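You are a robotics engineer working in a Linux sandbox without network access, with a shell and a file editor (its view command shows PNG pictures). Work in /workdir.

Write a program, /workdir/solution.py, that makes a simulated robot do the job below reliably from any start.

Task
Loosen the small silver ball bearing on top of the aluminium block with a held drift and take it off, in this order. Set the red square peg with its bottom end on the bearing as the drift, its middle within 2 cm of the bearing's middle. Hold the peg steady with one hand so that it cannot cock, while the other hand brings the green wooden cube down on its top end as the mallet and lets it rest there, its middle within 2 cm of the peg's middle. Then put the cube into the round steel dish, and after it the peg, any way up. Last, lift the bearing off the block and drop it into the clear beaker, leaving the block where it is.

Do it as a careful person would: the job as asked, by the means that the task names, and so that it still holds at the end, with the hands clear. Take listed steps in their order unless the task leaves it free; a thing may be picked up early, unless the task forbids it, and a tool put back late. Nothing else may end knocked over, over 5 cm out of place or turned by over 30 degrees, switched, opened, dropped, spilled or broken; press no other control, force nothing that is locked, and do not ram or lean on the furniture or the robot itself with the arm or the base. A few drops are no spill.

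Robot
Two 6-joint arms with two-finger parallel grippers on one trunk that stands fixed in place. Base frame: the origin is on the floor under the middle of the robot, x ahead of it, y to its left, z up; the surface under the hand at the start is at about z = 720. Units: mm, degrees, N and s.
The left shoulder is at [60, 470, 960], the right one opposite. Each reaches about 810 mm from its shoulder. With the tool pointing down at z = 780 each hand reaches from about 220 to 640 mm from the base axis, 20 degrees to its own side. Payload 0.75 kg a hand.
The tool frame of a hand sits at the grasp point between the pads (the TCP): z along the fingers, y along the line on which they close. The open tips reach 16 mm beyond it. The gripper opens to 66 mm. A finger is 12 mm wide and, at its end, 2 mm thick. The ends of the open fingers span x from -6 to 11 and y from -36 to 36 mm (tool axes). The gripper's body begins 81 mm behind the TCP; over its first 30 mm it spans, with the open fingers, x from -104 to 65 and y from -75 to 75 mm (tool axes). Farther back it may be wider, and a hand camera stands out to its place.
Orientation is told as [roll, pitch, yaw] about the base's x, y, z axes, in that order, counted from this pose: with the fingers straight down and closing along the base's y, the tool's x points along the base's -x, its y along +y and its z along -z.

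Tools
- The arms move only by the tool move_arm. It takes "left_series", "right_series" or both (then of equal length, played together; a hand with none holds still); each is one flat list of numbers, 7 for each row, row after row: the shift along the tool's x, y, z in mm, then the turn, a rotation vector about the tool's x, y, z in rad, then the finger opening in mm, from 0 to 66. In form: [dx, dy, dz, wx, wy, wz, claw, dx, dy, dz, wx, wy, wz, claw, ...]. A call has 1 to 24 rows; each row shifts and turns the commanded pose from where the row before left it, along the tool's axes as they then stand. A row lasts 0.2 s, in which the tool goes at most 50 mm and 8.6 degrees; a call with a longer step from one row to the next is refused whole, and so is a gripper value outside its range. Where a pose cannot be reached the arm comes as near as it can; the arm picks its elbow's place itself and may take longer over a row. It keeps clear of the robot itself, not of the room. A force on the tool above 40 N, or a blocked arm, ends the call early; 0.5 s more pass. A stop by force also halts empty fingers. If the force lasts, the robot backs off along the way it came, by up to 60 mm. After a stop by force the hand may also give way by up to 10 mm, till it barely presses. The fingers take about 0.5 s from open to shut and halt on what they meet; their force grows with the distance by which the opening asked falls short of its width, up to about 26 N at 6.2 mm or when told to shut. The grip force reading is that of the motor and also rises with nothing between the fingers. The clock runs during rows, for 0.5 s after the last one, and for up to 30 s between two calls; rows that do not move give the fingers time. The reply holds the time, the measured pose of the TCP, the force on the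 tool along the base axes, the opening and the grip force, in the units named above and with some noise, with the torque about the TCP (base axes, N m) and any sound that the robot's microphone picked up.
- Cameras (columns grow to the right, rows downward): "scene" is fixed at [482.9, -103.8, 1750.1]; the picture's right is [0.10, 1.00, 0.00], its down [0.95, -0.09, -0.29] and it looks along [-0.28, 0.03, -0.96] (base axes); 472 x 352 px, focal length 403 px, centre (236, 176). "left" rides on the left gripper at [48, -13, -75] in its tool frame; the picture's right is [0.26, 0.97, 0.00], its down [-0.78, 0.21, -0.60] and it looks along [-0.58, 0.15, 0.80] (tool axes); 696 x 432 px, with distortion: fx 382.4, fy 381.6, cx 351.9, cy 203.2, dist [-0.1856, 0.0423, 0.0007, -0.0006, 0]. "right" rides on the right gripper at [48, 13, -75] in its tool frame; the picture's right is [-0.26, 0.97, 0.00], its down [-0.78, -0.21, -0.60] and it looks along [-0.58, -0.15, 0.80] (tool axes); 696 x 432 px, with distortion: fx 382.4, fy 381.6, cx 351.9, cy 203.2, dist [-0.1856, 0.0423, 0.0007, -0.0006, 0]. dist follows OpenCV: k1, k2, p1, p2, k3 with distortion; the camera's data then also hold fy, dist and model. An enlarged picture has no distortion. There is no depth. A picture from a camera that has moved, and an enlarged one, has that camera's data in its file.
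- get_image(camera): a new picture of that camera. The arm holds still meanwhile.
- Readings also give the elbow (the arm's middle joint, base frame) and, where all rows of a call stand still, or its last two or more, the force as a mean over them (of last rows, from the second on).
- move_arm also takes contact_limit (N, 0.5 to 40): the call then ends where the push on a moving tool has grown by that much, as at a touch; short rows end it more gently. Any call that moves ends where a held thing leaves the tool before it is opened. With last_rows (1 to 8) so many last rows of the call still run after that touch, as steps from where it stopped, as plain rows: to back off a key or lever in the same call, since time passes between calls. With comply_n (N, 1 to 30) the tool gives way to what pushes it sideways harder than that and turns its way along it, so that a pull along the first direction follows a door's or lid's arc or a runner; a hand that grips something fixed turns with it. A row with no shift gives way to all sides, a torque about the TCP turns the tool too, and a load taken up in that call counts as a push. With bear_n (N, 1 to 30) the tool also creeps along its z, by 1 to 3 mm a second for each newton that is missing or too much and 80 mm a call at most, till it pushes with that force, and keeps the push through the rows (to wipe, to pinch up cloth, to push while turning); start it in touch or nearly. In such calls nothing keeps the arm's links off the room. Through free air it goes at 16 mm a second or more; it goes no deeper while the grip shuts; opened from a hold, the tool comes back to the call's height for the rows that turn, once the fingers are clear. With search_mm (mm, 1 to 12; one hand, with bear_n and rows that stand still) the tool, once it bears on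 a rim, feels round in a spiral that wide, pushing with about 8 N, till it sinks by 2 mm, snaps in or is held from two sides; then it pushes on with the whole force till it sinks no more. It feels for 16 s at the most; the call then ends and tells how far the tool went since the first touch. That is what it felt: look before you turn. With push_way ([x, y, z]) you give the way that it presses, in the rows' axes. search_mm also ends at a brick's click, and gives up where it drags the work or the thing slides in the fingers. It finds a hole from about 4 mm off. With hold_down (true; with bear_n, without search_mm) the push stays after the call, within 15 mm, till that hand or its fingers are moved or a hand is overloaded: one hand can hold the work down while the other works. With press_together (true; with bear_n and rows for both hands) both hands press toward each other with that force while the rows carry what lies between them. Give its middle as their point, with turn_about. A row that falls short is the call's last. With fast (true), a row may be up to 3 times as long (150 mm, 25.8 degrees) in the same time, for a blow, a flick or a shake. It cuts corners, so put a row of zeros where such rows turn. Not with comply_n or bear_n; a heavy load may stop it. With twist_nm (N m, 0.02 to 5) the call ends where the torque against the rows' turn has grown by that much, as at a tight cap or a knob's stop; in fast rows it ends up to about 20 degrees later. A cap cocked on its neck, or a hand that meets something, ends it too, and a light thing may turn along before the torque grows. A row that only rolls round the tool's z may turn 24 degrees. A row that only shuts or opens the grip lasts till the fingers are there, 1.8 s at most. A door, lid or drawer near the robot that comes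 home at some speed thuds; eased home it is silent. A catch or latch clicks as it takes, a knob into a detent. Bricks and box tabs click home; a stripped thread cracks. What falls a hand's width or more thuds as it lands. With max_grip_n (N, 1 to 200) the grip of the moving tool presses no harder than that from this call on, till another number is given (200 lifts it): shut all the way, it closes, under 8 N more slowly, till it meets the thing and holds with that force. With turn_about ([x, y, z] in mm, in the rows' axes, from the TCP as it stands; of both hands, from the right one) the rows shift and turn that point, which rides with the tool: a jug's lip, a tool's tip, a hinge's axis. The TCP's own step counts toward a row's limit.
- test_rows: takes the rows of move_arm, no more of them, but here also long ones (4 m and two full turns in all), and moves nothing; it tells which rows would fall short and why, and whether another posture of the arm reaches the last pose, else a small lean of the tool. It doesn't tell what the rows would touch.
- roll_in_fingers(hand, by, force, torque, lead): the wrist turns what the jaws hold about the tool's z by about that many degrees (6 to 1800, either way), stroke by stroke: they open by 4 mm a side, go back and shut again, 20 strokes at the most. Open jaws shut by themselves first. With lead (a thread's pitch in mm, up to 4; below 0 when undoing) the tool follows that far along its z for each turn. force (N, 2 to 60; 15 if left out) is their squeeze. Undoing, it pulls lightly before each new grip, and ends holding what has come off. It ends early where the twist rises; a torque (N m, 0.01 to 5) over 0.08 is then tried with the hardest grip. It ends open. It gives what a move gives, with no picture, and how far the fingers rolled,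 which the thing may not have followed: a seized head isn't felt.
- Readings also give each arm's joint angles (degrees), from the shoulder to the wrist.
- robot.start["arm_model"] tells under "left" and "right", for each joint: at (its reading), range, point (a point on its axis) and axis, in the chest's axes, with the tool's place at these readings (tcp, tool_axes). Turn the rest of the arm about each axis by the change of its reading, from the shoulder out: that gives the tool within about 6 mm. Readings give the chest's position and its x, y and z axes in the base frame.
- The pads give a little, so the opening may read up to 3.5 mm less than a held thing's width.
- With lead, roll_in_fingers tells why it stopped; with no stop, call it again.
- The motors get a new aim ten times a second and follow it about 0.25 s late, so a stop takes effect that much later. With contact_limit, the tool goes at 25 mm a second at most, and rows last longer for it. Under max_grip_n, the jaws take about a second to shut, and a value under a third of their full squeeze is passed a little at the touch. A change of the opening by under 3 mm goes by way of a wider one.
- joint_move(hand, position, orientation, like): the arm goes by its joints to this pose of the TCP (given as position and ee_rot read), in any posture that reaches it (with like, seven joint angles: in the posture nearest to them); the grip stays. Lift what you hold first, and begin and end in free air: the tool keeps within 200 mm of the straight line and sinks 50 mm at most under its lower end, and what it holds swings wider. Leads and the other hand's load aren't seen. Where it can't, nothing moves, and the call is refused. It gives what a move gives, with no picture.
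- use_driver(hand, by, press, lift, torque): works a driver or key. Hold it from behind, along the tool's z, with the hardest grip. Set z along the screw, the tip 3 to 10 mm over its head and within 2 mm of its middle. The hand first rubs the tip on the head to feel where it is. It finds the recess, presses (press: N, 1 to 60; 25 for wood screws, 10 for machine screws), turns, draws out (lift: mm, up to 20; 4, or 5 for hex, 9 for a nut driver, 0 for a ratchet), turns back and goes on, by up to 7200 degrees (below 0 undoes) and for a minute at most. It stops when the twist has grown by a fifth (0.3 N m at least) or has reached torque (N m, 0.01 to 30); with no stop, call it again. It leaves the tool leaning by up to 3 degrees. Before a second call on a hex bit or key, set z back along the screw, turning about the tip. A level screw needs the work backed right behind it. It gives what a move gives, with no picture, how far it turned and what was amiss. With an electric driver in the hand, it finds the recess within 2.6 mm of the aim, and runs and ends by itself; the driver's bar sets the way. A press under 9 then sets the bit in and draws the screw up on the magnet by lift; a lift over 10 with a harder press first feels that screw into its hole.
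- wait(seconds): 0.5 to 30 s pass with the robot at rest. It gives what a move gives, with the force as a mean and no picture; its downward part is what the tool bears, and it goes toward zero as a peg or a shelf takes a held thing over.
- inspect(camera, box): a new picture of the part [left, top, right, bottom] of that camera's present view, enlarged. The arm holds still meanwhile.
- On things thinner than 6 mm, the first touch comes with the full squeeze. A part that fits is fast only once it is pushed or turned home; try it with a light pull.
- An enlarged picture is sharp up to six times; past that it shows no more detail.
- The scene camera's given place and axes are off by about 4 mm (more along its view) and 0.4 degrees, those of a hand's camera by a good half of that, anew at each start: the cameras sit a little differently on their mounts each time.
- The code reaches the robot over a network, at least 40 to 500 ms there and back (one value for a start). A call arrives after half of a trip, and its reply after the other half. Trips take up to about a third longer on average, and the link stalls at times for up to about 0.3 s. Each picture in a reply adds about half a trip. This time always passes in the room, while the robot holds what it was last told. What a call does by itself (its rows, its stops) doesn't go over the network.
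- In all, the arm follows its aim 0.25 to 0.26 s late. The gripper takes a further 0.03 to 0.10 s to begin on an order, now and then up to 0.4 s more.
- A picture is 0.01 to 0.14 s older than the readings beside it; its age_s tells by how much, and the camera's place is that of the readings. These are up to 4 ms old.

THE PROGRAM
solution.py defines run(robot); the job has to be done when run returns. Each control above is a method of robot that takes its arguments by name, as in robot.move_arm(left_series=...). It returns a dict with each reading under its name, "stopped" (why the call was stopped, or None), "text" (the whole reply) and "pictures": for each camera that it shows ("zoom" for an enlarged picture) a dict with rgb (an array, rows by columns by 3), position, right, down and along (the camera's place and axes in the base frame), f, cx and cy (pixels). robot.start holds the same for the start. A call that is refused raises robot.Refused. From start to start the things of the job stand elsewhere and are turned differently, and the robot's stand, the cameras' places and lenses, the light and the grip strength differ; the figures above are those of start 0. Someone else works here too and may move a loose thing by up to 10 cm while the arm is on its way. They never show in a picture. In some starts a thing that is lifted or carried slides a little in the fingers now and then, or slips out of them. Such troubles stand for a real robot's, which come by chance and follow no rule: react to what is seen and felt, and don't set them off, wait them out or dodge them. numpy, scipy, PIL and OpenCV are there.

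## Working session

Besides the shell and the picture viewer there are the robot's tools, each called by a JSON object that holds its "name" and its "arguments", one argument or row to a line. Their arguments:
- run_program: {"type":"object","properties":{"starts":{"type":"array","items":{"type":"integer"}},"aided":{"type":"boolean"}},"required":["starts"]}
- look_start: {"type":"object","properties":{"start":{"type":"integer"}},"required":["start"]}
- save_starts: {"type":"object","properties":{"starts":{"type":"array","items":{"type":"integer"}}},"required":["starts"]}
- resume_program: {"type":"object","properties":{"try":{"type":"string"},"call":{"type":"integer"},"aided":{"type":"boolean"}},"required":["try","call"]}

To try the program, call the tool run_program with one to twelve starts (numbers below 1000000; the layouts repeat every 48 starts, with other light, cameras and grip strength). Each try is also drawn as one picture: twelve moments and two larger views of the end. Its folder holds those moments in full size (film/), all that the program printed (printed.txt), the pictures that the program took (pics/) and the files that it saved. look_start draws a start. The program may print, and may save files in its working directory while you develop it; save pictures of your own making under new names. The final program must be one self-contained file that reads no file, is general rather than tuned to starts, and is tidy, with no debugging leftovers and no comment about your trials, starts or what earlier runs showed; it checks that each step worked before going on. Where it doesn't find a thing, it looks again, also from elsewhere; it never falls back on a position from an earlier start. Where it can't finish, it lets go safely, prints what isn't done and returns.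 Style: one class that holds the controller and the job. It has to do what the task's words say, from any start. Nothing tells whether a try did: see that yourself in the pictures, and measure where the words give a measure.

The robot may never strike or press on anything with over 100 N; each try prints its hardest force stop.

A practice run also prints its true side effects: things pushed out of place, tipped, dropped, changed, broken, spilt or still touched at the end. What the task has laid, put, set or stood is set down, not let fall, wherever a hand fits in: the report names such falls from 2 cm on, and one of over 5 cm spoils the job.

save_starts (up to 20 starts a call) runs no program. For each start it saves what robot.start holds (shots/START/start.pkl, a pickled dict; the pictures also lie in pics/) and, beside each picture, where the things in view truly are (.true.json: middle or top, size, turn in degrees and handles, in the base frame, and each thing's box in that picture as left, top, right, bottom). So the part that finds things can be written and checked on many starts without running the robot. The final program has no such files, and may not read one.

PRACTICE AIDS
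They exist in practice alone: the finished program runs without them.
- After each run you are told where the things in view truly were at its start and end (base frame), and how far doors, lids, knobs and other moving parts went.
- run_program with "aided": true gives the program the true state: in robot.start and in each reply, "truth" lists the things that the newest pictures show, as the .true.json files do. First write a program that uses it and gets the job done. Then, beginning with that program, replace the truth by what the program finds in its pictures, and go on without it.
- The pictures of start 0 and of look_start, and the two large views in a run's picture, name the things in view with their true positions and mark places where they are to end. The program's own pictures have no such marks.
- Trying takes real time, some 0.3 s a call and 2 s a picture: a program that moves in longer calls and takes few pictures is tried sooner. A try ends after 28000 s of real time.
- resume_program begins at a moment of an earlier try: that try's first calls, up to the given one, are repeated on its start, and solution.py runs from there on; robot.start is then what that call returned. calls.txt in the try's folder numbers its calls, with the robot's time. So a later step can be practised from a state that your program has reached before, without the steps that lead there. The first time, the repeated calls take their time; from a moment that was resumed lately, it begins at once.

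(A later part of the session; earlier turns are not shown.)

```bash
cd /workdir && cp job.py dev/job_v8.py && sed -n 420,860p job.py
```

```text
def pixel_motion(view, T, points):
    """How the pixels of a thing's points move as its pose T is nudged: (n, 2, 6)."""
    pixels = project(view, apply(T, points))
    return np.stack([project(view, apply(nudge(T, 0.01 * e), points)) - pixels
                     for e in np.eye(6)], -1) / 0.01


def turned_spread(R, spread):
    """The covariance of a nudge whose spread is given along the axes R."""
    axes = np.kron(np.eye(2), R)
    return axes @ np.diag(np.square(spread)) @ axes.T


def fit_noise(name, T):
    """The covariance of what an outline fit gets wrong, for a thing at T from the camera."""
    side, depth, angle = {'fingers': (0.1, 0.002, 0.1), 'dish': (1.2, 0.02, 3), 'beaker': (1., 0.025, 3),
                          'bearing': (0.3, 0.03, 4)}.get(name, (0.3, 0.01, 1.))
    ray = T[:3, 3]
    noise = np.diag([side + 0.0007 * np.linalg.norm(ray)] * 3 + [angle] * 3) ** 2
    noise[:3, :3] += depth ** 2 * np.outer(ray, ray)
    return noise


class Job:
    """The controller of both arms, and the job that it does with them."""

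    def __init__(self, robot):
        self.robot = robot
        self.q, self.width = {}, {}
        self.read(robot.start)
        self.command = {hand: arm_chain(hand, q - joint_lag(hand, q)[0])[0] for hand, q in self.q.items()}
        self.opening = dict.fromkeys(HANDS, WIDE_OPEN)
        self.trim = {hand: np.zeros((2, 6)) for hand in HANDS}
        self.load = dict.fromkeys(HANDS)    # what each hand carries
        self.holder = None                  # the hand that is steadying the peg
        self.hold = None                    # where it took hold
        self.mallet = None                  # the hand that is to wield the cube
        self.struck = False
        self.last_place = {}
        self.mirages = {name: [] for name in SIZE}  # where each thing only seemed to be
        self.suspects = set()               # the things that are to be searched for anew
        self.empty_beaker = None            # a picture of it from before the drop
        self.random = np.random.default_rng(0)

        # The filter keeps six numbers for each key: joint offsets, or a nudge of base[key].
        spreads = {'scene': [5, 5, 6, 0.45, 0.45, 0.45]}
        self.base = {'scene': self.camera_pose(robot.start['pictures']['scene'])}
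        for hand in HANDS:
            spreads.update({(hand, part): spread for part, spread in ARM_ERRORS.items()})
            self.base[hand, 'base'] = self.base[hand, 'flex'] = np.eye(4)
            self.base[hand, 'mount'] = (inverse(self.tool_reading(robot.start, hand))
                                        @ self.camera_pose(robot.start['pictures'][hand]))
        spreads.update({name: [0] * 6 for name in SIZE})
        self.slot = {key: slice(6 * i, 6 * i + 6) for i, key in enumerate(spreads)}
        self.mean = np.zeros(6 * len(spreads))
        self.cov = np.diag(np.concatenate(list(spreads.values())) ** 2)

    # -------------------------------------------------------------- readings

    def read(self, reply):
        for hand in HANDS:
            self.q[hand] = np.delete(np.array(reply[hand + '_joint angles'], float), 2)
            self.width[hand] = float(reply[hand + '_gripper_width'])

    @staticmethod
    def tool_reading(reply, hand):
        R = Rotation.from_euler('xyz', reply[hand + '_ee_rot'], degrees=True).as_matrix()
        return pose(np.array(reply[hand + '_position']), R @ TOOL_DOWN)

    @staticmethod
    def camera_pose(picture):
        axes = np.column_stack([picture['right'], picture['down'], picture['along']])
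        return pose(np.array(picture['position']), Rotation.from_matrix(axes).as_matrix())

    # ---------------------------------------------------------------- belief

    def estimate(self, key):
        return nudge(self.base[key], self.mean[self.slot[key]])

    def tool(self, hand, q=None):
        """The true pose of the tool at the joint readings q, by default the present ones."""
        q = (self.q[hand] if q is None else q) + self.mean[self.slot[hand, 'joints']]
        return self.estimate((hand, 'base')) @ arm_chain(hand, q)[0] @ self.estimate((hand, 'flex'))

    def solve(self, hand, T):
        """The joint readings at which the tool truly stands at T."""
        T = inverse(self.estimate((hand, 'base'))) @ T @ inverse(self.estimate((hand, 'flex')))
        return arm_joints(hand, T) - self.mean[self.slot[hand, 'joints']]

    def eye(self, camera):
        if camera == 'scene':
            return self.estimate('scene')
        return self.tool(camera) @ self.estimate((camera, 'mount'))

    def carrier(self, name):
        return next((hand for hand in HANDS if self.load[hand] == name), None)

    def where(self, name):
        hand = self.carrier(name)
        return self.tool(hand) @ self.estimate(name) if hand else self.estimate(name)

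    def standing(self):
        """The things that have been found and are not being carried."""
        return [name for name in SIZE if name in self.base and not self.carrier(name)]

    def sensitivity(self, function):
        """How the pose that function returns depends on the filter's numbers."""
        moved = []
        for i in range(len(self.mean)):
            self.mean[i] += 0.01
            moved.append(function())
            self.mean[i] -= 0.01
        return difference(np.array(moved), function()).T / 0.01

    def restart(self, name, T, spread, link=None):
        """Take T as a thing's pose; link carries over how it hangs together with the rest."""
        slot = self.slot[name]
        carry = np.eye(len(self.mean))
        carry[slot] = 0 if link is None else link
        self.cov = carry @ self.cov @ carry.T
        self.base[name], self.mean[slot] = T, 0
        self.loosen(name, spread)

    def loosen(self, key, spread):
        self.cov[self.slot[key], self.slot[key]] += np.diag(np.square(spread))

    def forget_flex(self, hand, distance, angle):
        """The arm's bending is known only near the posture where it was seen."""
        slot = self.slot[hand, 'flex']
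        kept = np.exp(-distance / 300 - angle / 60)
        self.mean[slot] *= kept
        self.cov[slot] *= kept
        self.cov[:, slot] *= kept
        self.loosen((hand, 'flex'), np.sqrt(1 - kept ** 2) * np.array(ARM_ERRORS['flex']))

    def doubt(self, hand):
        """Trust less in what has been learnt about an arm."""
        for part in ('base', 'joints', 'flex'):
            self.loosen((hand, part), 0.6 * np.array(ARM_ERRORS[part]))

    def attach(self, hand, name):
        """The thing now rides with the tool, centred and squared by the fingers."""
        def relative():
            return inverse(self.tool(hand)) @ self.where(name)
        grip, link = relative(), self.sensitivity(relative)
        grip[1, 3] = 0
        if name in BOXES:
            across = grip[:3, np.abs(grip[1, :3]).argmax()]
            tilt = np.cross(across * np.sign(across[1]), [0, 1, 0])
            grip = nudge(grip, np.concatenate([np.zeros(3), np.degrees(tilt)]))
        self.restart(name, grip, [1, 0.5, 1, 1.5, 1.5, 1], link * [[1], [0], [1], [0], [1], [0]])
        self.load[hand] = name

    def detach(self, hand, target):
        """The thing now rests on or in the target, below where the hand had it."""
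        name = self.load[hand]
        T, link = self.where(name), self.sensitivity(lambda: self.where(name))
        self.load[hand] = None
        R = levelled(name, T[:3, :3])
        T = pose(np.append(T[:2, 3], self.surface(target) + half_height(name, R)), R)
        self.restart(name, T, [1.5, 1.5, 0.5, 0.3, 0.3, 2], link * [[1], [1], [0], [0], [0], [1]])

    def surface(self, support):
        """The height at which things rest on or in the support."""
        if support not in SIZE or support in FLOOR:
            return TABLE + FLOOR.get(support, 0)
        T = self.where(support)
        return T[2, 3] + half_height(support, T[:3, :3])

    def over(self, point, support):
        """Whether the point lies within the support's footprint."""
        T = self.where(support)
        if support in WALL:
            return np.linalg.norm(point[:2] - T[:2, 3]) < WALL[support][0]
        local = T[:3, :3].T @ np.append(point[:2] - T[:2, 3], 0)
        return bool(np.all(np.abs(local) < SIZE[support] / 2))

    def rests_on(self, name, support):
        """Whether the thing is believed to rest on or in the support."""
        if not {name, support} <= set(self.standing()):
            return False
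        T = self.where(name)
        gap = T[2, 3] - half_height(name, T[:3, :3]) - self.surface(support)
        return self.over(T[:3, 3], support) and -4 < gap < (12 if support in WALL else 4)

    def supports(self, name):
        """What a thing may be found on or in, the topmost first."""
        possible = {'cube': ('peg', 'bearing', 'block', 'dish'), 'peg': ('bearing', 'block', 'dish', 'beaker'),
                    'bearing': ('block', 'dish', 'beaker')}.get(name, ())
        return [support for support in possible if support in self.standing()]

    # ---------------------------------------------------------------- seeing

    def photograph(self, camera, box=None):
        if box is None:
            picture = self.robot.get_image(camera=camera)['pictures'][camera]
        else:
            picture = self.robot.inspect(camera=camera, box=box)['pictures']['zoom']
        if camera in HANDS:
            self.q[camera] = arm_joints(camera, self.camera_pose(picture) @ inverse(self.base[camera, 'mount']))
        return self.view_of(camera, picture)

    @staticmethod
    def view_of(camera, picture):
        return SimpleNamespace(
            camera=camera, rgb=picture['rgb'], size=np.array(picture['rgb'].shape[1::-1]),
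            focal=np.array([picture['f'], picture.get('fy', picture['f'])]),
            centre=np.array([picture['cx'], picture['cy']]),
            dist=picture.get('dist', np.zeros(5)), cache={})

    def enlarge(self, camera, name, point):
        """An enlarged picture round a point, or None if the camera doesn't see there."""
        view = self.view_of(camera, self.robot.start['pictures'][camera])
        local = apply(inverse(self.eye(camera)), point[None])[0]
        if not in_picture(view, local):
            return None
        half_rows = max((SIZE[name].max() / 2 + 28) * view.focal[0] / local[2], view.size[1] / 12)
        half = np.minimum(half_rows * view.size / view.size[1], view.size / 2)
        middle = np.clip(project(view, local), half, view.size - half)
        return self.photograph(camera, np.concatenate([middle - half, middle + half]).astype(int).tolist())

    def blockers(self, name, camera, q=None):
        """The spheres and boxes that may hide a thing, with the camera's arm at q."""
        spheres, boxes = [], [(other, self.where(other)) for other in self.standing()]
        for hand in HANDS:
            joints = q if hand == camera and q is not None else self.q[hand]
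            T = self.tool(hand, joints)
            fingers = finger_spheres(self.width[hand])
            spheres.append(np.column_stack([apply(T, fingers[:, :3]), fingers[:, 3]]))
            if hand != camera:
                centres, radii = self.arm_spheres(hand, joints)
                spheres.append(np.column_stack([centres, radii]))
            if self.load[hand]:
                boxes.append((self.load[hand], T @ self.estimate(self.load[hand])))
        if name == 'fingers':
            spheres = [np.zeros((0, 4))]
        return np.concatenate(spheres), [box for box in boxes if box[0] not in (name, 'beaker')]

    @staticmethod
    def hidden(points, eye, blockers):
        """Which of the points the blockers hide from the eye."""
        spheres, boxes = blockers
        length = np.linalg.norm(points - eye, axis=1)
        rays, offsets = (points - eye) / length[:, None], spheres[:, :3] - eye
        along = rays @ offsets.T
        miss = np.sum(offsets ** 2, 1) - along ** 2
        hidden = np.any((miss < (spheres[:, 3] + 0.006 * along) ** 2)
                        & (along > 0) & (along < length[:, None]), 1)
        for name, T in boxes:
            start, ends = apply(inverse(T), eye[None]), apply(inverse(T), points)
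            if name == 'dish':
                share = (SIZE[name][2] / 2 - ends[:, 2:]) / (start[:, 2:] - ends[:, 2:])
                crossing = ends + share * (start - ends)
                inside = [np.linalg.norm(p[:, :2], axis=1) < 70 for p in (ends, crossing)]
                hidden |= (share[:, 0] > 0.02) & (inside[0] != inside[1])
                continue
            half = SIZE[name] / 2 + [0.7, 0.7, 0]
            a, b = (-half - start) / (ends - start + 1e-9), (half - start) / (ends - start + 1e-9)
            enter, leave = np.minimum(a, b).max(1), np.maximum(a, b).min(1)
            hidden |= (enter < leave) & (enter > 0) & (enter < 1 - 3 / length)
        return hidden

    def edges(self, view, name, T, eye, blockers):
        """The part of a thing's outline that should show, for its pose T from the camera."""
        points, directions, normals, kinds = outline(name, inverse(T)[:3, 3], self.width.get(view.camera))
        local = apply(T, points)
        shown = in_picture(view, local)
        if blockers:
            walls = [('dish', eye @ T)] if name == 'dish' else []
            shown &= ~self.hidden(apply(eye, local), eye[:3, 3], (blockers[0], blockers[1] + walls))
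        pixels = project(view, local)
        across = unit(project(view, apply(T, points + 0.2 * directions)) - pixels)[:, ::-1] * [1, -1]
        outward = project(view, apply(T, points + 0.2 * normals)) - pixels
        across *= np.where(np.sum(across * outward, 1, keepdims=True) < 0, -1, 1)
        return SimpleNamespace(
            points=points[shown], pixels=pixels[shown], normals=across[shown], kinds=kinds[shown],
            count=np.sum(shown & (kinds != FAINT)), share=shown[kinds != FAINT].mean(),
            scale=view.focal[0] / np.linalg.norm(T[:3, 3]))

    def refine(self, view, name, guess, x, spread, eye, blockers):
        """Fit the outline to the picture from the nudge x on; spread is the nudge's prior."""
        prior = np.linalg.inv(spread)
        for stage in (4, 3, 2, 1.5, 1, 1):
            edges = self.edges(view, name, nudge(guess, x), eye, blockers)
            if edges.count < 8:
                return None
            slack = max(0.8, edges.scale * (0.9 if name in WALL else 0.3))
            reach = np.ceil(max(2 * slack, min(stage * edges.scale, 3 * stage)) + 0.5)
            offsets, clarity = nearest_edges(view, edges, reach)
            J = np.einsum('ni,nij->nj', edges.normals, pixel_motion(view, nudge(guess, x), edges.points))
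            start, misfit = x, offsets
            for _ in range(4):
                weights = clarity / (1 + (misfit / max(slack, reach / 2.5)) ** 2) ** 2
                weights *= min(1, 40 / len(weights)) / (0.7 * slack) ** 2
                information = J.T @ (J * weights[:, None]) + prior
                x = np.linalg.solve(information, J.T @ (weights * (offsets + J @ start)))
                misfit = offsets - J @ (x - start)
        agreement = (clarity * np.exp(-0.5 * (misfit / slack) ** 2))[edges.kinds != FAINT]
        return SimpleNamespace(pose=nudge(guess, x), nudge=x, cov=np.linalg.inv(information), edges=edges,
                               quality=agreement.sum() / (edges.count + 3), surprise=x @ prior @ x)

    def match(self, view, name, guesses, spread):
        """The best fit of a thing near any of the guessed poses from the camera, or None."""
        eye, blockers = self.eye(view.camera), self.blockers(name, view.camera)
        starts = []
        for guess in guesses:
            edges = self.edges(view, name, guess, eye, blockers)
            if edges.count < 8:
                continue
            J = pixel_motion(view, guess, edges.points).mean(0)
            scatter = J @ spread @ J.T + np.eye(2)
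            reach = int(min(3.5 * np.sqrt(scatter.diagonal().max()), 130))
            for score, shift in sweep(view, edges, reach, 4):
                pull = np.linalg.solve(scatter, shift)
                starts.append((score - 0.008 * shift @ pull, guess, spread @ J.T @ pull))
        starts.sort(key=lambda start: -start[0])
        fits = [self.refine(view, name, guess, x, spread, eye, blockers)
                for score, guess, x in starts[:4] if score > starts[0][0] - 0.15]
        return max((fit for fit in fits if fit), key=lambda fit: fit.quality - 0.005 * fit.surprise, default=None)

    def recognise(self, view, name, play=np.zeros(6), strict=False):
        """Fit a thing where it is believed to be, give or take play, and learn from the fit.

        Returns True if it is there, False if not, and None if too little of it would show.
        """
        def relative():
            thing = self.tool(view.camera) if name == 'fingers' else self.where(name)
            return inverse(self.eye(view.camera)) @ thing
        guess = relative()
        if guess[2, 3] < 30:
            return None
        edges = self.edges(view, name, guess, self.eye(view.camera), self.blockers(name, view.camera))
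        if edges.share < (0.6 if strict else 0.3) or edges.count < 14 or (name == 'bearing' and edges.scale < 0.9):
            return None
        cov = self.cov.copy()
        if name in SIZE:
            cov[self.slot[name], self.slot[name]] += np.diag(np.square(play))
        J = self.sensitivity(relative)
        spread = J @ cov @ J.T + fit_noise(name, guess)
        fit = self.match(view, name, [guess], spread)
        if not fit or fit.quality < (GOOD_FIT if strict else FAIR_FIT[name]) or fit.surprise > (14 if strict else 25):
            return False
        gain = cov @ J.T @ np.linalg.inv(spread)
        self.mean += gain @ fit.nudge
        cov -= gain @ (spread - fit.cov) @ gain.T
        self.cov = (cov + cov.T) / 2
        return True

    def track_load(self, view, hand):
        """Recognise a hand's load, which may have slid or swung in the fingers."""
        name, mount = self.load[hand], self.estimate((hand, 'mount'))
        grip, down = self.estimate(name), unit(self.tool(hand)[2, :3] * [-1, 0, -1])
        swings = range(-60, 61, 20) if name == 'peg' else (-20, 0, 20)
        guesses = [inverse(mount) @ nudge(grip, np.array([*slide * down, 0, swing, 0]))
                   for slide in (-12, 0, 12, 24, 36) for swing in swings]
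        spread = turned_spread(mount[:3, :3].T, [6, 1, 6, 2, 10, 2]) + fit_noise(name, guesses[0])
        fit = self.match(view, name, guesses, spread)
        if fit and fit.quality > FAIR_FIT[name]:
            distance, angle = apart(mount @ fit.pose, grip)
            if distance > 3 or angle > 5:
                self.restart(name, mount @ fit.pose, [3, 1, 3, 2, 4, 2])
        return self.recognise(view, name, [1, 0.1, 1, 0.5, 1.5, 0.3])

    def look(self, hand, aim=None):
        """Look with a hand's camera; tells whether its load and the aim are there."""
        view = self.photograph(hand)
        held, seen = self.load[hand], {}
        if not held and hand != self.holder:
            self.recognise(view, 'fingers', strict=True)
        if held in BOXES:
            seen[held] = self.track_load(view, hand)
        if aim in SIZE:
            seen[aim] = self.recognise(view, aim, STILL)
        for name in self.standing():
            if name != aim:
                self.recognise(view, name, STILL, strict=True)
        if seen.get(aim) is False:
            self.doubt(hand)
            seen[aim] = self.recognise(view, aim, [6, 6, 0.5, 1, 1, 8])
        return seen

    def sightings(self, view, name):
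        """The few places on the table or on a support that look most like the thing."""
        eye = self.eye(view.camera)
        tiles = [(np.array([x, y]), 'table') for x in range(210, 691, 60) for y in range(-450, 451, 60)]
        tiles += [(self.where(support)[:2, 3], support) for support in self.supports(name)]
        found = []
        for (xy, support), R in itertools.product(tiles, resting_orientations(name, 22.5)):
            T = inverse(eye) @ pose(np.append(xy, self.surface(support) + half_height(name, R)), R)
            if not in_picture(view, T[:3, 3]) or (eye[:3, :3] @ unit(T[:3, 3]))[2] > -0.55:
                continue
            edges = self.edges(view, name, T, eye, None)
            if edges.count < 14:
                continue
            (score, shift), = sweep(view, edges, int((50 if support == 'dish' else 38) * edges.scale), 1)
            J = pixel_motion(view, T, np.zeros((1, 3)))[0, :, :3] @ eye[:2, :3].T
            found.append((score * edges.share ** 0.5, (eye @ T)[:3, 3] + np.append(np.linalg.solve(J, shift), 0)))
        places, taken = [], [other for other in WALL if other in self.base and other not in self.supports(name)]
        for _, point in sorted(found, key=lambda entry: -entry[0]):
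            if (len(places) < 5 and all(np.linalg.norm(point - place) > 45 for place in places)
                    and all(self.distance(other, point) > 12 and not self.over(point, other) for other in taken)
                    and plausible(view, name, inverse(eye) @ pose(point))):
                places.append(point)
        return places

    def resting_poses(self, name, eye, point):
        """The poses in which the thing could rest on the line of sight through a point."""
        poses = []
        for R in resting_orientations(name, 10):
            for support in self.supports(name) + ['table']:
                height = self.surface(support) + half_height(name, R)
                centre = eye + (point - eye) * (height - eye[2]) / (point[2] - eye[2])
                if support == 'table' or self.over(centre, support):
                    poses.append(pose(centre, R))
                    break
        return np.array(poses)

    def examine(self, camera, name, point):
        """The best fit of a thing in an enlarged picture round a point, or None."""
        view = self.enlarge(camera, name, point)
        if view is None:
            return None
        eye = self.eye(camera)
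        poses = self.resting_poses(name, eye[:3, 3], point)
        lying, fits = np.array([lies(name, T) for T in poses]), []
        for askew, stance in itertools.product((False, True), np.unique(lying)):
            if askew and any(fit.quality > SURE_FIT for fit in fits):
                break
            guesses = inverse(eye) @ poses[lying == stance]
            play = [12, 12, 8, 12, 12, 12] if askew else [12, 12, 1, 1, 1, 8]
            fit = self.match(view, name, guesses, turned_spread(eye[:3, :3].T, play) + fit_noise(name, guesses[0]))
            if fit and fit.edges.share > 0.4 and plausible(view, name, fit.pose):
                mirage = any(apart(eye @ fit.pose, T)[0] < 30 for T in self.mirages[name])
                fit.view, fit.askew, fit.quality = view, askew, fit.quality - 0.12 * mirage - 0.06 * askew
                fits.append(fit)
        return max((fit for fit in fits if fit.quality > GOOD_FIT), key=lambda fit: fit.quality, default=None)

    def adopt(self, name, fit):
        """Take up the pose that a search has found."""
        eye = self.eye(fit.view.camera)
```

```bash
cd /workdir && sed -n 860,1250p job.py
```

```text
        eye = self.eye(fit.view.camera)
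        T = eye @ fit.pose
        if fit.askew and name in ('cube', 'peg'):
            self.restart(name, T, [30, 30, 8, 10, 10, 10])
        else:
            poses = self.resting_poses(name, eye[:3, 3], T[:3, 3])
            R = levelled(name, T[:3, :3])
            centre = poses[np.abs(half_height(name, poses[:, :3, :3]) - half_height(name, R)).argmin(), :3, 3]
            self.restart(name, pose(centre, R), [30, 30, 0.5, 0.3, 0.3, 10])
        self.recognise(fit.view, name)

    def find(self, camera, name):
        """Search a camera's picture for a thing; the belief stays as it was if it isn't found."""
        before = dict(self.base)
        if name in self.base:
            self.last_place[name] = self.where(name)[:3, 3]
            del self.base[name]
        likely = [self.last_place[name]] if name in self.last_place else []

        def places():
            yield from likely
            if name == 'bearing':
                for support in self.supports(name):
                    yield np.append(self.where(support)[:2, 3], self.surface(support) + 3.5)
            yield from self.sightings(self.photograph(camera), name)

        fits = []
        for fit in filter(None, (self.examine(camera, name, place) for place in places())):
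            fits.append(fit)
            if fit.quality > SURE_FIT:
                break
        if not fits:
            self.base = before
            return False
        self.adopt(name, max(fits, key=lambda fit: fit.quality))
        T = self.where(name)
        if name == 'peg' and lies(name, T) and likely and T[:3, 2] @ (T[:3, 3] - likely[0]) < 0:
            # A peg that has toppled points away from where it stood.
            self.base[name] = self.base[name] @ pose(np.zeros(3), turn(0, 180))
        return True

    def suspect(self, name):
        """Have the next survey search for a thing anew, and rather elsewhere."""
        self.mirages[name].append(self.where(name))
        self.suspects.add(name)

    def beaker_floor(self):
        return self.enlarge('scene', 'beaker', self.where('beaker')[:3, 3] - 40 * UP)

    def beaker_filled(self):
        """Whether the beaker's floor looks otherwise than it did while it was empty."""
        floor = np.concatenate([ring_outline(radius, -40, 4 * radius, PLAIN)[0] for radius in range(3, 31, 3)])
        floor = apply(inverse(self.eye('scene')) @ self.where('beaker'), floor)
        empty, now = (colours(view, floor, 3) for view in (self.empty_beaker, self.beaker_floor()))
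        return bool(np.mean(np.abs(now - empty).max(1) > 0.08) > 0.04)

    def still_there(self, name, view=None):
        """Check a thing in the scene camera, without learning; None if it is hidden."""
        if name == 'bearing' and self.empty_beaker and self.rests_on(name, 'beaker'):
            return self.beaker_filled()     # the bearing may have landed any way up
        before = self.mean.copy(), self.cov.copy()
        view = view or self.enlarge('scene', name, self.where(name)[:3, 3])
        answer = view and self.recognise(view, name, [1.5, 1.5, 0.5, 3, 3, 2])
        self.mean, self.cov = before
        return answer

    def glance(self):
        """Stop the step if the scene camera shows that a thing has been moved."""
        view = self.photograph('scene')
        for name in self.standing():
            if self.still_there(name, view) is False and self.still_there(name) is False:
                before = dict(self.base), self.mean.copy(), self.cov.copy()
                former = self.where(name)
                if self.find('scene', name) and apart(self.where(name), former)[0] > 12:
                    raise RuntimeError(f'the {name} has been moved')
                self.base, self.mean, self.cov = before

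    def search(self, name):
        """Find a thing with the scene camera, or else with the hands from several places."""
        if self.find('scene', name):
            return
        self.release_peg()
        self.base.pop(name, None)
        for y, hand in itertools.product((470, 300, 130), HANDS):
            self.travel(hand, lookout(hand, y))
            self.look(hand)
            found = self.find(hand, name)
            self.park(hand)
            if found or self.find('scene', name):
                return
        raise RuntimeError(f'the {name} is nowhere to be seen')

    def survey(self):
        """Make sure of where everything is, and let both hands' cameras take their bearings."""
        for name in ('dish', 'beaker', 'cube', 'peg', 'block', 'bearing'):
            if name not in self.base or name in self.suspects or self.still_there(name) is False:
                self.search(name)
                self.suspects.discard(name)
        for hand in HANDS:
            self.look(hand)

    # -------------------------------------------------------------- planning

    @contextmanager
    def supposing(self, hand, T, width=WIDE_OPEN):
        """Plan for a while as if the hand stood empty at T."""
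        before = self.q[hand], self.width[hand], self.load[hand]
        self.q[hand], self.width[hand], self.load[hand] = self.solve(hand, T), width, None
        yield
        self.q[hand], self.width[hand], self.load[hand] = before

    def arm_spheres(self, hand, q):
        """Centres and radii of spheres that fill an arm, up to the roots of its fingers."""
        _, elbow, wrist = arm_chain(hand, q)
        body, steps = body_spheres(hand), np.arange(6)[:, None] / 6
        links = [a[..., None, :] + steps * (b - a)[..., None, :]
                 for a, b in ((elbow, wrist), (elbow, shoulder(hand)))]
        return (np.concatenate([apply(self.tool(hand, q), body[:, :3])] + links, -2),
                np.concatenate([body[:, 3], np.full(12, 42.)]))

    def tip_spheres(self, hand, q, opening, load):
        """The same for the fingers and for their load, given as its name and grip."""
        spheres = finger_spheres(opening)
        if load and load[1] is not None:
            spheres = np.concatenate([spheres, load_spheres(*load)])
        return apply(self.tool(hand, q), spheres[:, :3]), spheres[:, 3]

    def burden(self, hand):
        """The present opening and load of a hand."""
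        name = self.load[hand]
        return self.width[hand], name and (name, self.estimate(name))

    def distance(self, name, points):
        local = (points - self.where(name)[:3, 3]) @ self.where(name)[:3, :3]
        half = SIZE[name] / 2
        if name in BOXES:
            return box_distance(local, -half, half)
        inner, outer = WALL.get(name, (-11, 11))
        section = np.stack([np.hypot(local[..., 0], local[..., 1]), local[..., 2]], -1)
        return box_distance(section, np.array([inner, -half[2]]), np.array([outer, half[2]]))

    def clearance(self, hand, q, opening, load=None, touch=()):
        """The free room round an arm in each posture; fingers and load may meet what touch names."""
        other = OTHER[hand]
        their_centres, their_radii = map(np.concatenate, zip(
            self.arm_spheres(other, self.q[other]), self.tip_spheres(other, self.q[other], *self.burden(other))))
        least = np.full(len(q), np.inf)
        for (centres, radii), spared in ((self.arm_spheres(hand, q), ()),
                                         (self.tip_spheres(hand, q, opening, load), touch)):
            gaps = [box_distance(centres, *box) for box in (PLINTH, MONITOR, TOWER)]
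            gaps += [self.distance(name, centres) for name in self.standing()
                     if name not in spared and not (load and name == load[0])]
            if 'table' not in spared:
                gaps += [centres[..., 2] - TABLE, box_distance(centres, *DESK_CLUTTER)]
            gap = np.min(gaps, axis=0)
            near = box_distance(centres, their_centres.min(0), their_centres.max(0)) < 120
            gap[near] = np.minimum(gap[near], (cdist(centres[near], their_centres) - their_radii).min(1))
            least = np.minimum(least, (gap - radii).min(-1))
        return least

    def rate(self, hand, T, hover, opening, load=None, touch=()):
        """The cost of each tool pose in T together with the pose from which it is reached."""
        q, q_hover = self.solve(hand, T), self.solve(hand, hover)
        cost = strain(q) + 0.5 * strain(q_hover)
        for joints, weight in ((q, 6), (q_hover, 3)):
            usable = np.isfinite(cost)
            room = self.clearance(hand, joints[usable], opening, load, touch)
            cost[usable] += weight * shortfall(room, 2, 22)
        return cost

    def detour(self, hand, T):
        """A small cost for poses far from the hand's present one."""
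        distance, angle = apart(T, self.tool(hand))
        return np.minimum(distance / 20 + angle / 10, 1) * 0.8 + distance / 2000 + angle / 600

    def rate_grasps(self, hand, name, T, steady=False):
        """Tool poses that grasp a thing standing at T, with their costs."""
        if name == 'bearing':
            closing = turn(2, np.arange(0, 360, 15))[..., 0]
        else:
            closing = [s * axis for axis in T[:3, :3 if name == 'cube' else 2].T
                       for s in (-1, 1) if abs(axis[2]) < 0.75]
        tilts = np.arange(-65, 66, 5)
        tilts = tilts[np.abs(tilts) >= 50] if steady else tilts[np.abs(tilts) <= 55]
        downward = [unit(y * y[2] - UP) for y in closing]
        R = np.concatenate([np.column_stack([np.cross(y, z), y, z]) @ turn(1, -tilts)
                            for y, z in zip(closing, downward)])
        tilts = np.tile(tilts, len(closing))
        if name == 'bearing':
            # The fingertips go down to what it rests on.
            rise = apply(pose(np.zeros(3), R), PINCH - [[x, 0, TIP_Z] for x in TIP_X])[..., 2].max(1) - 3.5
            offsets, cost = np.outer(rise, UP), ((tilts - 5) / 25) ** 2 + (rise - rise.min()) / 10
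        elif steady:
            offsets, cost = -8 * UP, ((np.abs(tilts) - 62) / 15) ** 2
        else:
            # How far from the middle the pads bear; a deep or central grasp is the safer one.
            steps = (-6, 3) if name == 'cube' else (0, -15, 15, -29, 29) if lies(name, T) else (3, 18)
            step, R = np.repeat(steps, len(R)), np.tile(R, (len(steps), 1, 1))
            offsets = np.outer(step, T[:3, 2] if lies(name, T) else UP)
            cost = np.tile(((tilts - 5) / 45) ** 2, len(steps)) + np.abs(step - steps[0]) / 10
        tools = pose(T[:3, 3] + offsets - R @ PINCH, R)
        touch = (name, 'table', 'block') if name == 'bearing' else (name, 'table')
        load = (name, None) if steady else None
        return tools, cost + self.rate(hand, tools, backed_off(tools), OPENING[name][0], load, touch)

    def rate_holds(self, T, count):
        """The best few tool poses that steady a peg at T, with costs that count the mallet's room."""
        holder = OTHER[self.mallet]
        with self.supposing(self.mallet, lookout(self.mallet)):
            tools, costs = self.rate_grasps(holder, 'peg', T, steady=True)
        costs += shortfall(unit(tools[:, :2, 2]) @ [0, SIDE[holder]], -0.2, 0.8)
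        best = np.argsort(costs)[:count]
        cubes = pose(T[:3, 3] + 57.5 * UP, turn(2, np.arange(0, 360, 20)))
        for i in best[np.isfinite(costs[best])]:
            blow_costs = []
            with self.supposing(holder, tools[i], SIZE['peg'][0]):
                for tilt in (15, 40):
                    R = turn(1, -tilt) @ TOOL_DOWN
                    hold = pose(-R @ PINCH, R)
                    blow_costs.append(self.rate(self.mallet, cubes @ hold, shifted(cubes @ hold, 30 * UP),
                                                OPENING['cube'][0], ('cube', inverse(hold)), ('peg',)) + tilt / 60)
            costs[i] += np.min(blow_costs)
        return tools[best], costs[best]

    def table_spots(self, name):
        """Free places on the table, with costs; the cube belongs on the mallet's side."""
        spots = np.array(list(itertools.product(range(320, 541, 44), range(-270, 271, 45))))
        others = np.array([self.where(other)[:2, 3] for other in self.standing() if other != name])
        radii = [SIZE[other][0] / 2 + 25 * (other == 'block') for other in self.standing() if other != name]
        side = -160 * SIDE[self.mallet] if name == 'cube' else 0
        costs = (np.abs(spots - [430, side]) @ [1 / 300, 1 / 150] + self.random.uniform(0, 0.2, len(spots))
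                 + 8 * shortfall(cdist(spots, others) - radii, 30, 110).sum(1))
        return [(spots[i], costs[i]) for i in np.argsort(costs)[:30]]

    def goals(self, name, target):
        """The poses in which a thing may be set down on or in the target, with their costs."""
        if target == 'table':
            spots = self.table_spots(name)
        elif target == 'dish':
            # The cube goes to one side, so that the peg finds room on the other.
            rings = {24: 0} if name == 'cube' else {26: 0, 38: 0.3}
            spots = [(self.where(target)[:2, 3] + radius * way, cost) for radius, cost in rings.items()
                     for way in turn(2, np.arange(0, 360, 30))[:, :2, 0]]
        else:
            spots = [(self.where(target)[:2, 3], 0)]
        yaws = np.arange(0, 360, 10 if len(spots) == 1 else 15)
        stances = [(np.eye(3), 0 * yaws)]
        if (name, target) == ('peg', 'bearing'):
            centre = np.append(spots[0][0], self.surface(target) + SIZE[name][2] / 2)
            holds = np.tile([self.rate_holds(pose(centre, R), 2)[1].min() for R in turn(2, yaws[yaws < 90])], 4)
            stances = [(np.eye(3), holds)]
        elif name == 'peg':
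            # Lying on the table with its top end toward the robot, it is easy to stand up.
            lying = 4 + 3 * np.cos(np.radians(yaws)) if target == 'table' else 0.5 + 0 * yaws
            stances += [(turn(1, 90) @ turn(2, roll), lying) for roll in range(0, 360, 90)]
            stances += [(turn(0, 180), 0 * yaws)] * self.struck
        if target == 'table' and self.carrier(name):
            stances.append((self.where(name)[:3, :3], 15 + 0 * yaws))   # at worst, just as it is held
        poses = [pose(np.append(xy, self.surface(target) + half_height(name, R)), turn(2, yaws) @ R)
                 for (R, _), (xy, _) in itertools.product(stances, spots)]
        costs = [a + b for (_, a), (_, b) in itertools.product(stances, spots)]
        return np.concatenate(poses), np.concatenate(costs)

    def rate_goals(self, hand, name, grip, target, goals):
        """The tool poses for letting go of a thing held with that grip, with their costs."""
        if target == 'beaker':
            choices = np.array(list(itertools.product(range(0, 360, 20), (-10, 0, 10, 25, 40), (12, 6, 0, -8))))
            azimuth, tilt, depth = choices.T
            R = turn(2, azimuth) @ turn(1, -tilt) @ TOOL_DOWN
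            tools = pose(self.where(target)[:3, 3] + np.outer(47.5 - depth, UP) - R @ grip[:3, 3], R)
            cost, touch = (12 - depth) / 5 + np.abs(tilt) / 20, ()
        else:
            tools, cost = goals[0] @ inverse(grip), goals[1]
            touch = {'bearing': ('bearing', 'block'), 'dish': ('table',)}.get(target, (target,))
            low = apply(tools, finger_spheres(OPENING[name][0])[:, :3])[..., 2].min(1)
            cost = np.where(low > self.surface(target), cost, np.inf)
        cost = cost + strain(self.solve(hand, tools))
        cheap = np.argsort(cost)[:300]
        tools = tools[cheap]
        return tools, cost[cheap] + self.rate(hand, tools, shifted(tools, 30 * UP), OPENING[name][0], (name, grip), touch)

    def choose_grasp(self, name, target, hands):
        """The hand and tool pose that best serve to take a thing and to bring it to the target."""
        T, goals = self.where(name), self.goals(name, target)
        best, least = None, np.inf
        for hand in hands:
            tools, costs = self.rate_grasps(hand, name, T)
            costs += self.detour(hand, tools)
            for i in np.argsort(costs):
                if costs[i] < least:
                    cost = costs[i] + self.rate_goals(hand, name, inverse(tools[i]) @ T, target, goals)[1].min()
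                    if cost < least:
                        best, least = (hand, tools[i]), cost
        return best

    def choose_goal(self, hand, target):
        """The best tool pose for letting go of the hand's load at the target, or None."""
        name = self.load[hand]
        tools, costs = self.rate_goals(hand, name, self.estimate(name), target, self.goals(name, target))
        costs += self.detour(hand, tools)
        return tools[costs.argmin()] if np.isfinite(costs.min()) else None

    def roomy_opening(self, hand, name, T):
        """The opening of the fingers round a thing, as wide as is useful and as there is room for."""
        openings = np.linspace(*OPENING[name], 5)
        q = self.solve(hand, T[None])
        rooms = [self.clearance(hand, q, opening, (name, None), (name, 'table', 'block')[:2 + (name == 'bearing')])[0]
                 for opening in openings]
        return openings[np.argmax(np.minimum(rooms, (openings - SIZE[name][0]) / 2) + openings / 100)]

    def viewpoints(self, hand, name, near):
        """Tool poses not far from near, from which the hand's camera sees a thing; best first."""
        thing = self.where(name)
        top = thing[:3, 3] + UP * max(half_height(name, thing[:3, :3]) - 20, 0)
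        spots = itertools.product((-80, -45, -15), (-70, 0, 70), (75, 115, 160, 210))
        turns = [turn(2, yaw) @ near[:3, :3] @ turn(1, pitch)
                 for yaw in (-30, 0, 30) for pitch in (-15, 0, 15, 35)]
        tools = np.array([pose(top - R @ spot, R) for spot, R in itertools.product(spots, turns)])
        q = self.solve(hand, tools)
        distance, angle = apart(tools, near)
        costs = strain(q) + distance / 120 + angle / 50
        usable = np.isfinite(costs)
        costs[usable] += 3 * shortfall(self.clearance(hand, q[usable], *self.burden(hand)), 15, 40)
        view, rated = self.view_of(hand, self.robot.start['pictures'][hand]), []
        for i in np.argsort(costs)[:80]:
            if np.isfinite(costs[i]):
                eye = tools[i] @ self.estimate((hand, 'mount'))
                T = inverse(eye) @ thing
                share = self.edges(view, name, T, eye, self.blockers(name, hand, q[i])).share
                rim = np.abs(project(view, T[:3, 3]) * 2 / view.size - 1).max()
                slant = 1 + unit(thing[:3, 3] - eye[:3, 3])[2]
                if share > 0.35:
                    rated.append((costs[i] + 4 * (1 - share) + 4 * max(rim - 0.55, 0) + 3 * slant ** 2, i))
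        return [tools[i] for _, i in sorted(rated)]

    def route(self, hand, goal):
        """A dense path of joint angles to the goal that keeps clear of everything."""
        start, burden = self.q[hand], self.burden(hand)
        ample = 45 if self.load[hand] else 30       # a load may slide down on the way

        def raised(q, height):
            T = self.tool(hand, q)
            inward = unit((shoulder(hand) - T[:3, 3]) * [1, 1, 0])
            return [self.solve(hand, shifted(T, height * UP + 0.3 * max(height - 30, 0) * inward))] if height else []

        def rated(corners):
            corners = np.array([start, *corners, goal])
            if not np.all(np.isfinite(strain(corners[1:-1]))):
                return np.inf, None
            path = np.concatenate([np.linspace(a, b, int(np.abs(b - a).max() / 1.5) + 2)[1:]
                                   for a, b in zip(corners, corners[1:])])
            tools = self.tool(hand, np.vstack([start, path]))
            distance, angle = apart(tools[1:], tools[:-1])
            gone = np.cumsum(distance + angle)
            room = self.clearance(hand, path, *burden)
            wanted = np.minimum(np.minimum(ends[0] + gone / 5, ends[1] + (gone[-1] - gone) / 5), ample)
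            if np.any(room < np.minimum(wanted - 4, 6)):
                return np.inf, None
            return gone[-1] / 100 + max(np.max(wanted - room) - 2, 0) / 3, path

        ends = self.clearance(hand, np.array([start, goal]), *burden)
        heights = (0, 30, 65, 110, 170)
        options = [rated(raised(start, a) + raised(goal, b)) for a in heights for b in heights]
        if min(cost for cost, _ in options) > 12:
            for _ in range(100):
                middle = (start + goal) / 2 + self.random.normal(size=6) * [12, 12, 15, 25, 20, 25]
                a, b = self.random.choice(heights[:3], 2)
                options.append(rated(raised(start, a) + [middle] + raised(goal, b)))
        path = min(options, key=lambda option: option[0])[1]
        if path is None:
            raise RuntimeError(f'the {hand} arm has no free way')
        return path

    # ---------------------------------------------------------------- moving

    def swing(self, hand, q):
        """Go by the robot's own joint move, which also makes the commanded pose known."""
        T = arm_chain(hand, q - joint_lag(hand, q)[0])[0]
        angles = Rotation.from_matrix(T[:3, :3] @ TOOL_DOWN).as_euler('xyz', degrees=True)
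        self.read(self.robot.joint_move(hand=hand, position=T[:3, 3].tolist(), orientation=angles.tolist(),
                                        like=np.insert(q, 2, 0).tolist()))
        self.command[hand] = T

    def send(self, hand, commands, openings):
        """Play commanded tool poses and finger openings, as rows."""
        rows, previous = [], self.command[hand]
        for command, opening in zip(commands, openings):
            step = difference(command, previous)
            parts = int(max(np.linalg.norm(step[:3]) / 48, np.linalg.norm(step[3:]) / 8.3)) + 1
            for _ in range(parts):
                local = np.radians(previous[:3, :3].T @ step[3:] / parts)
```

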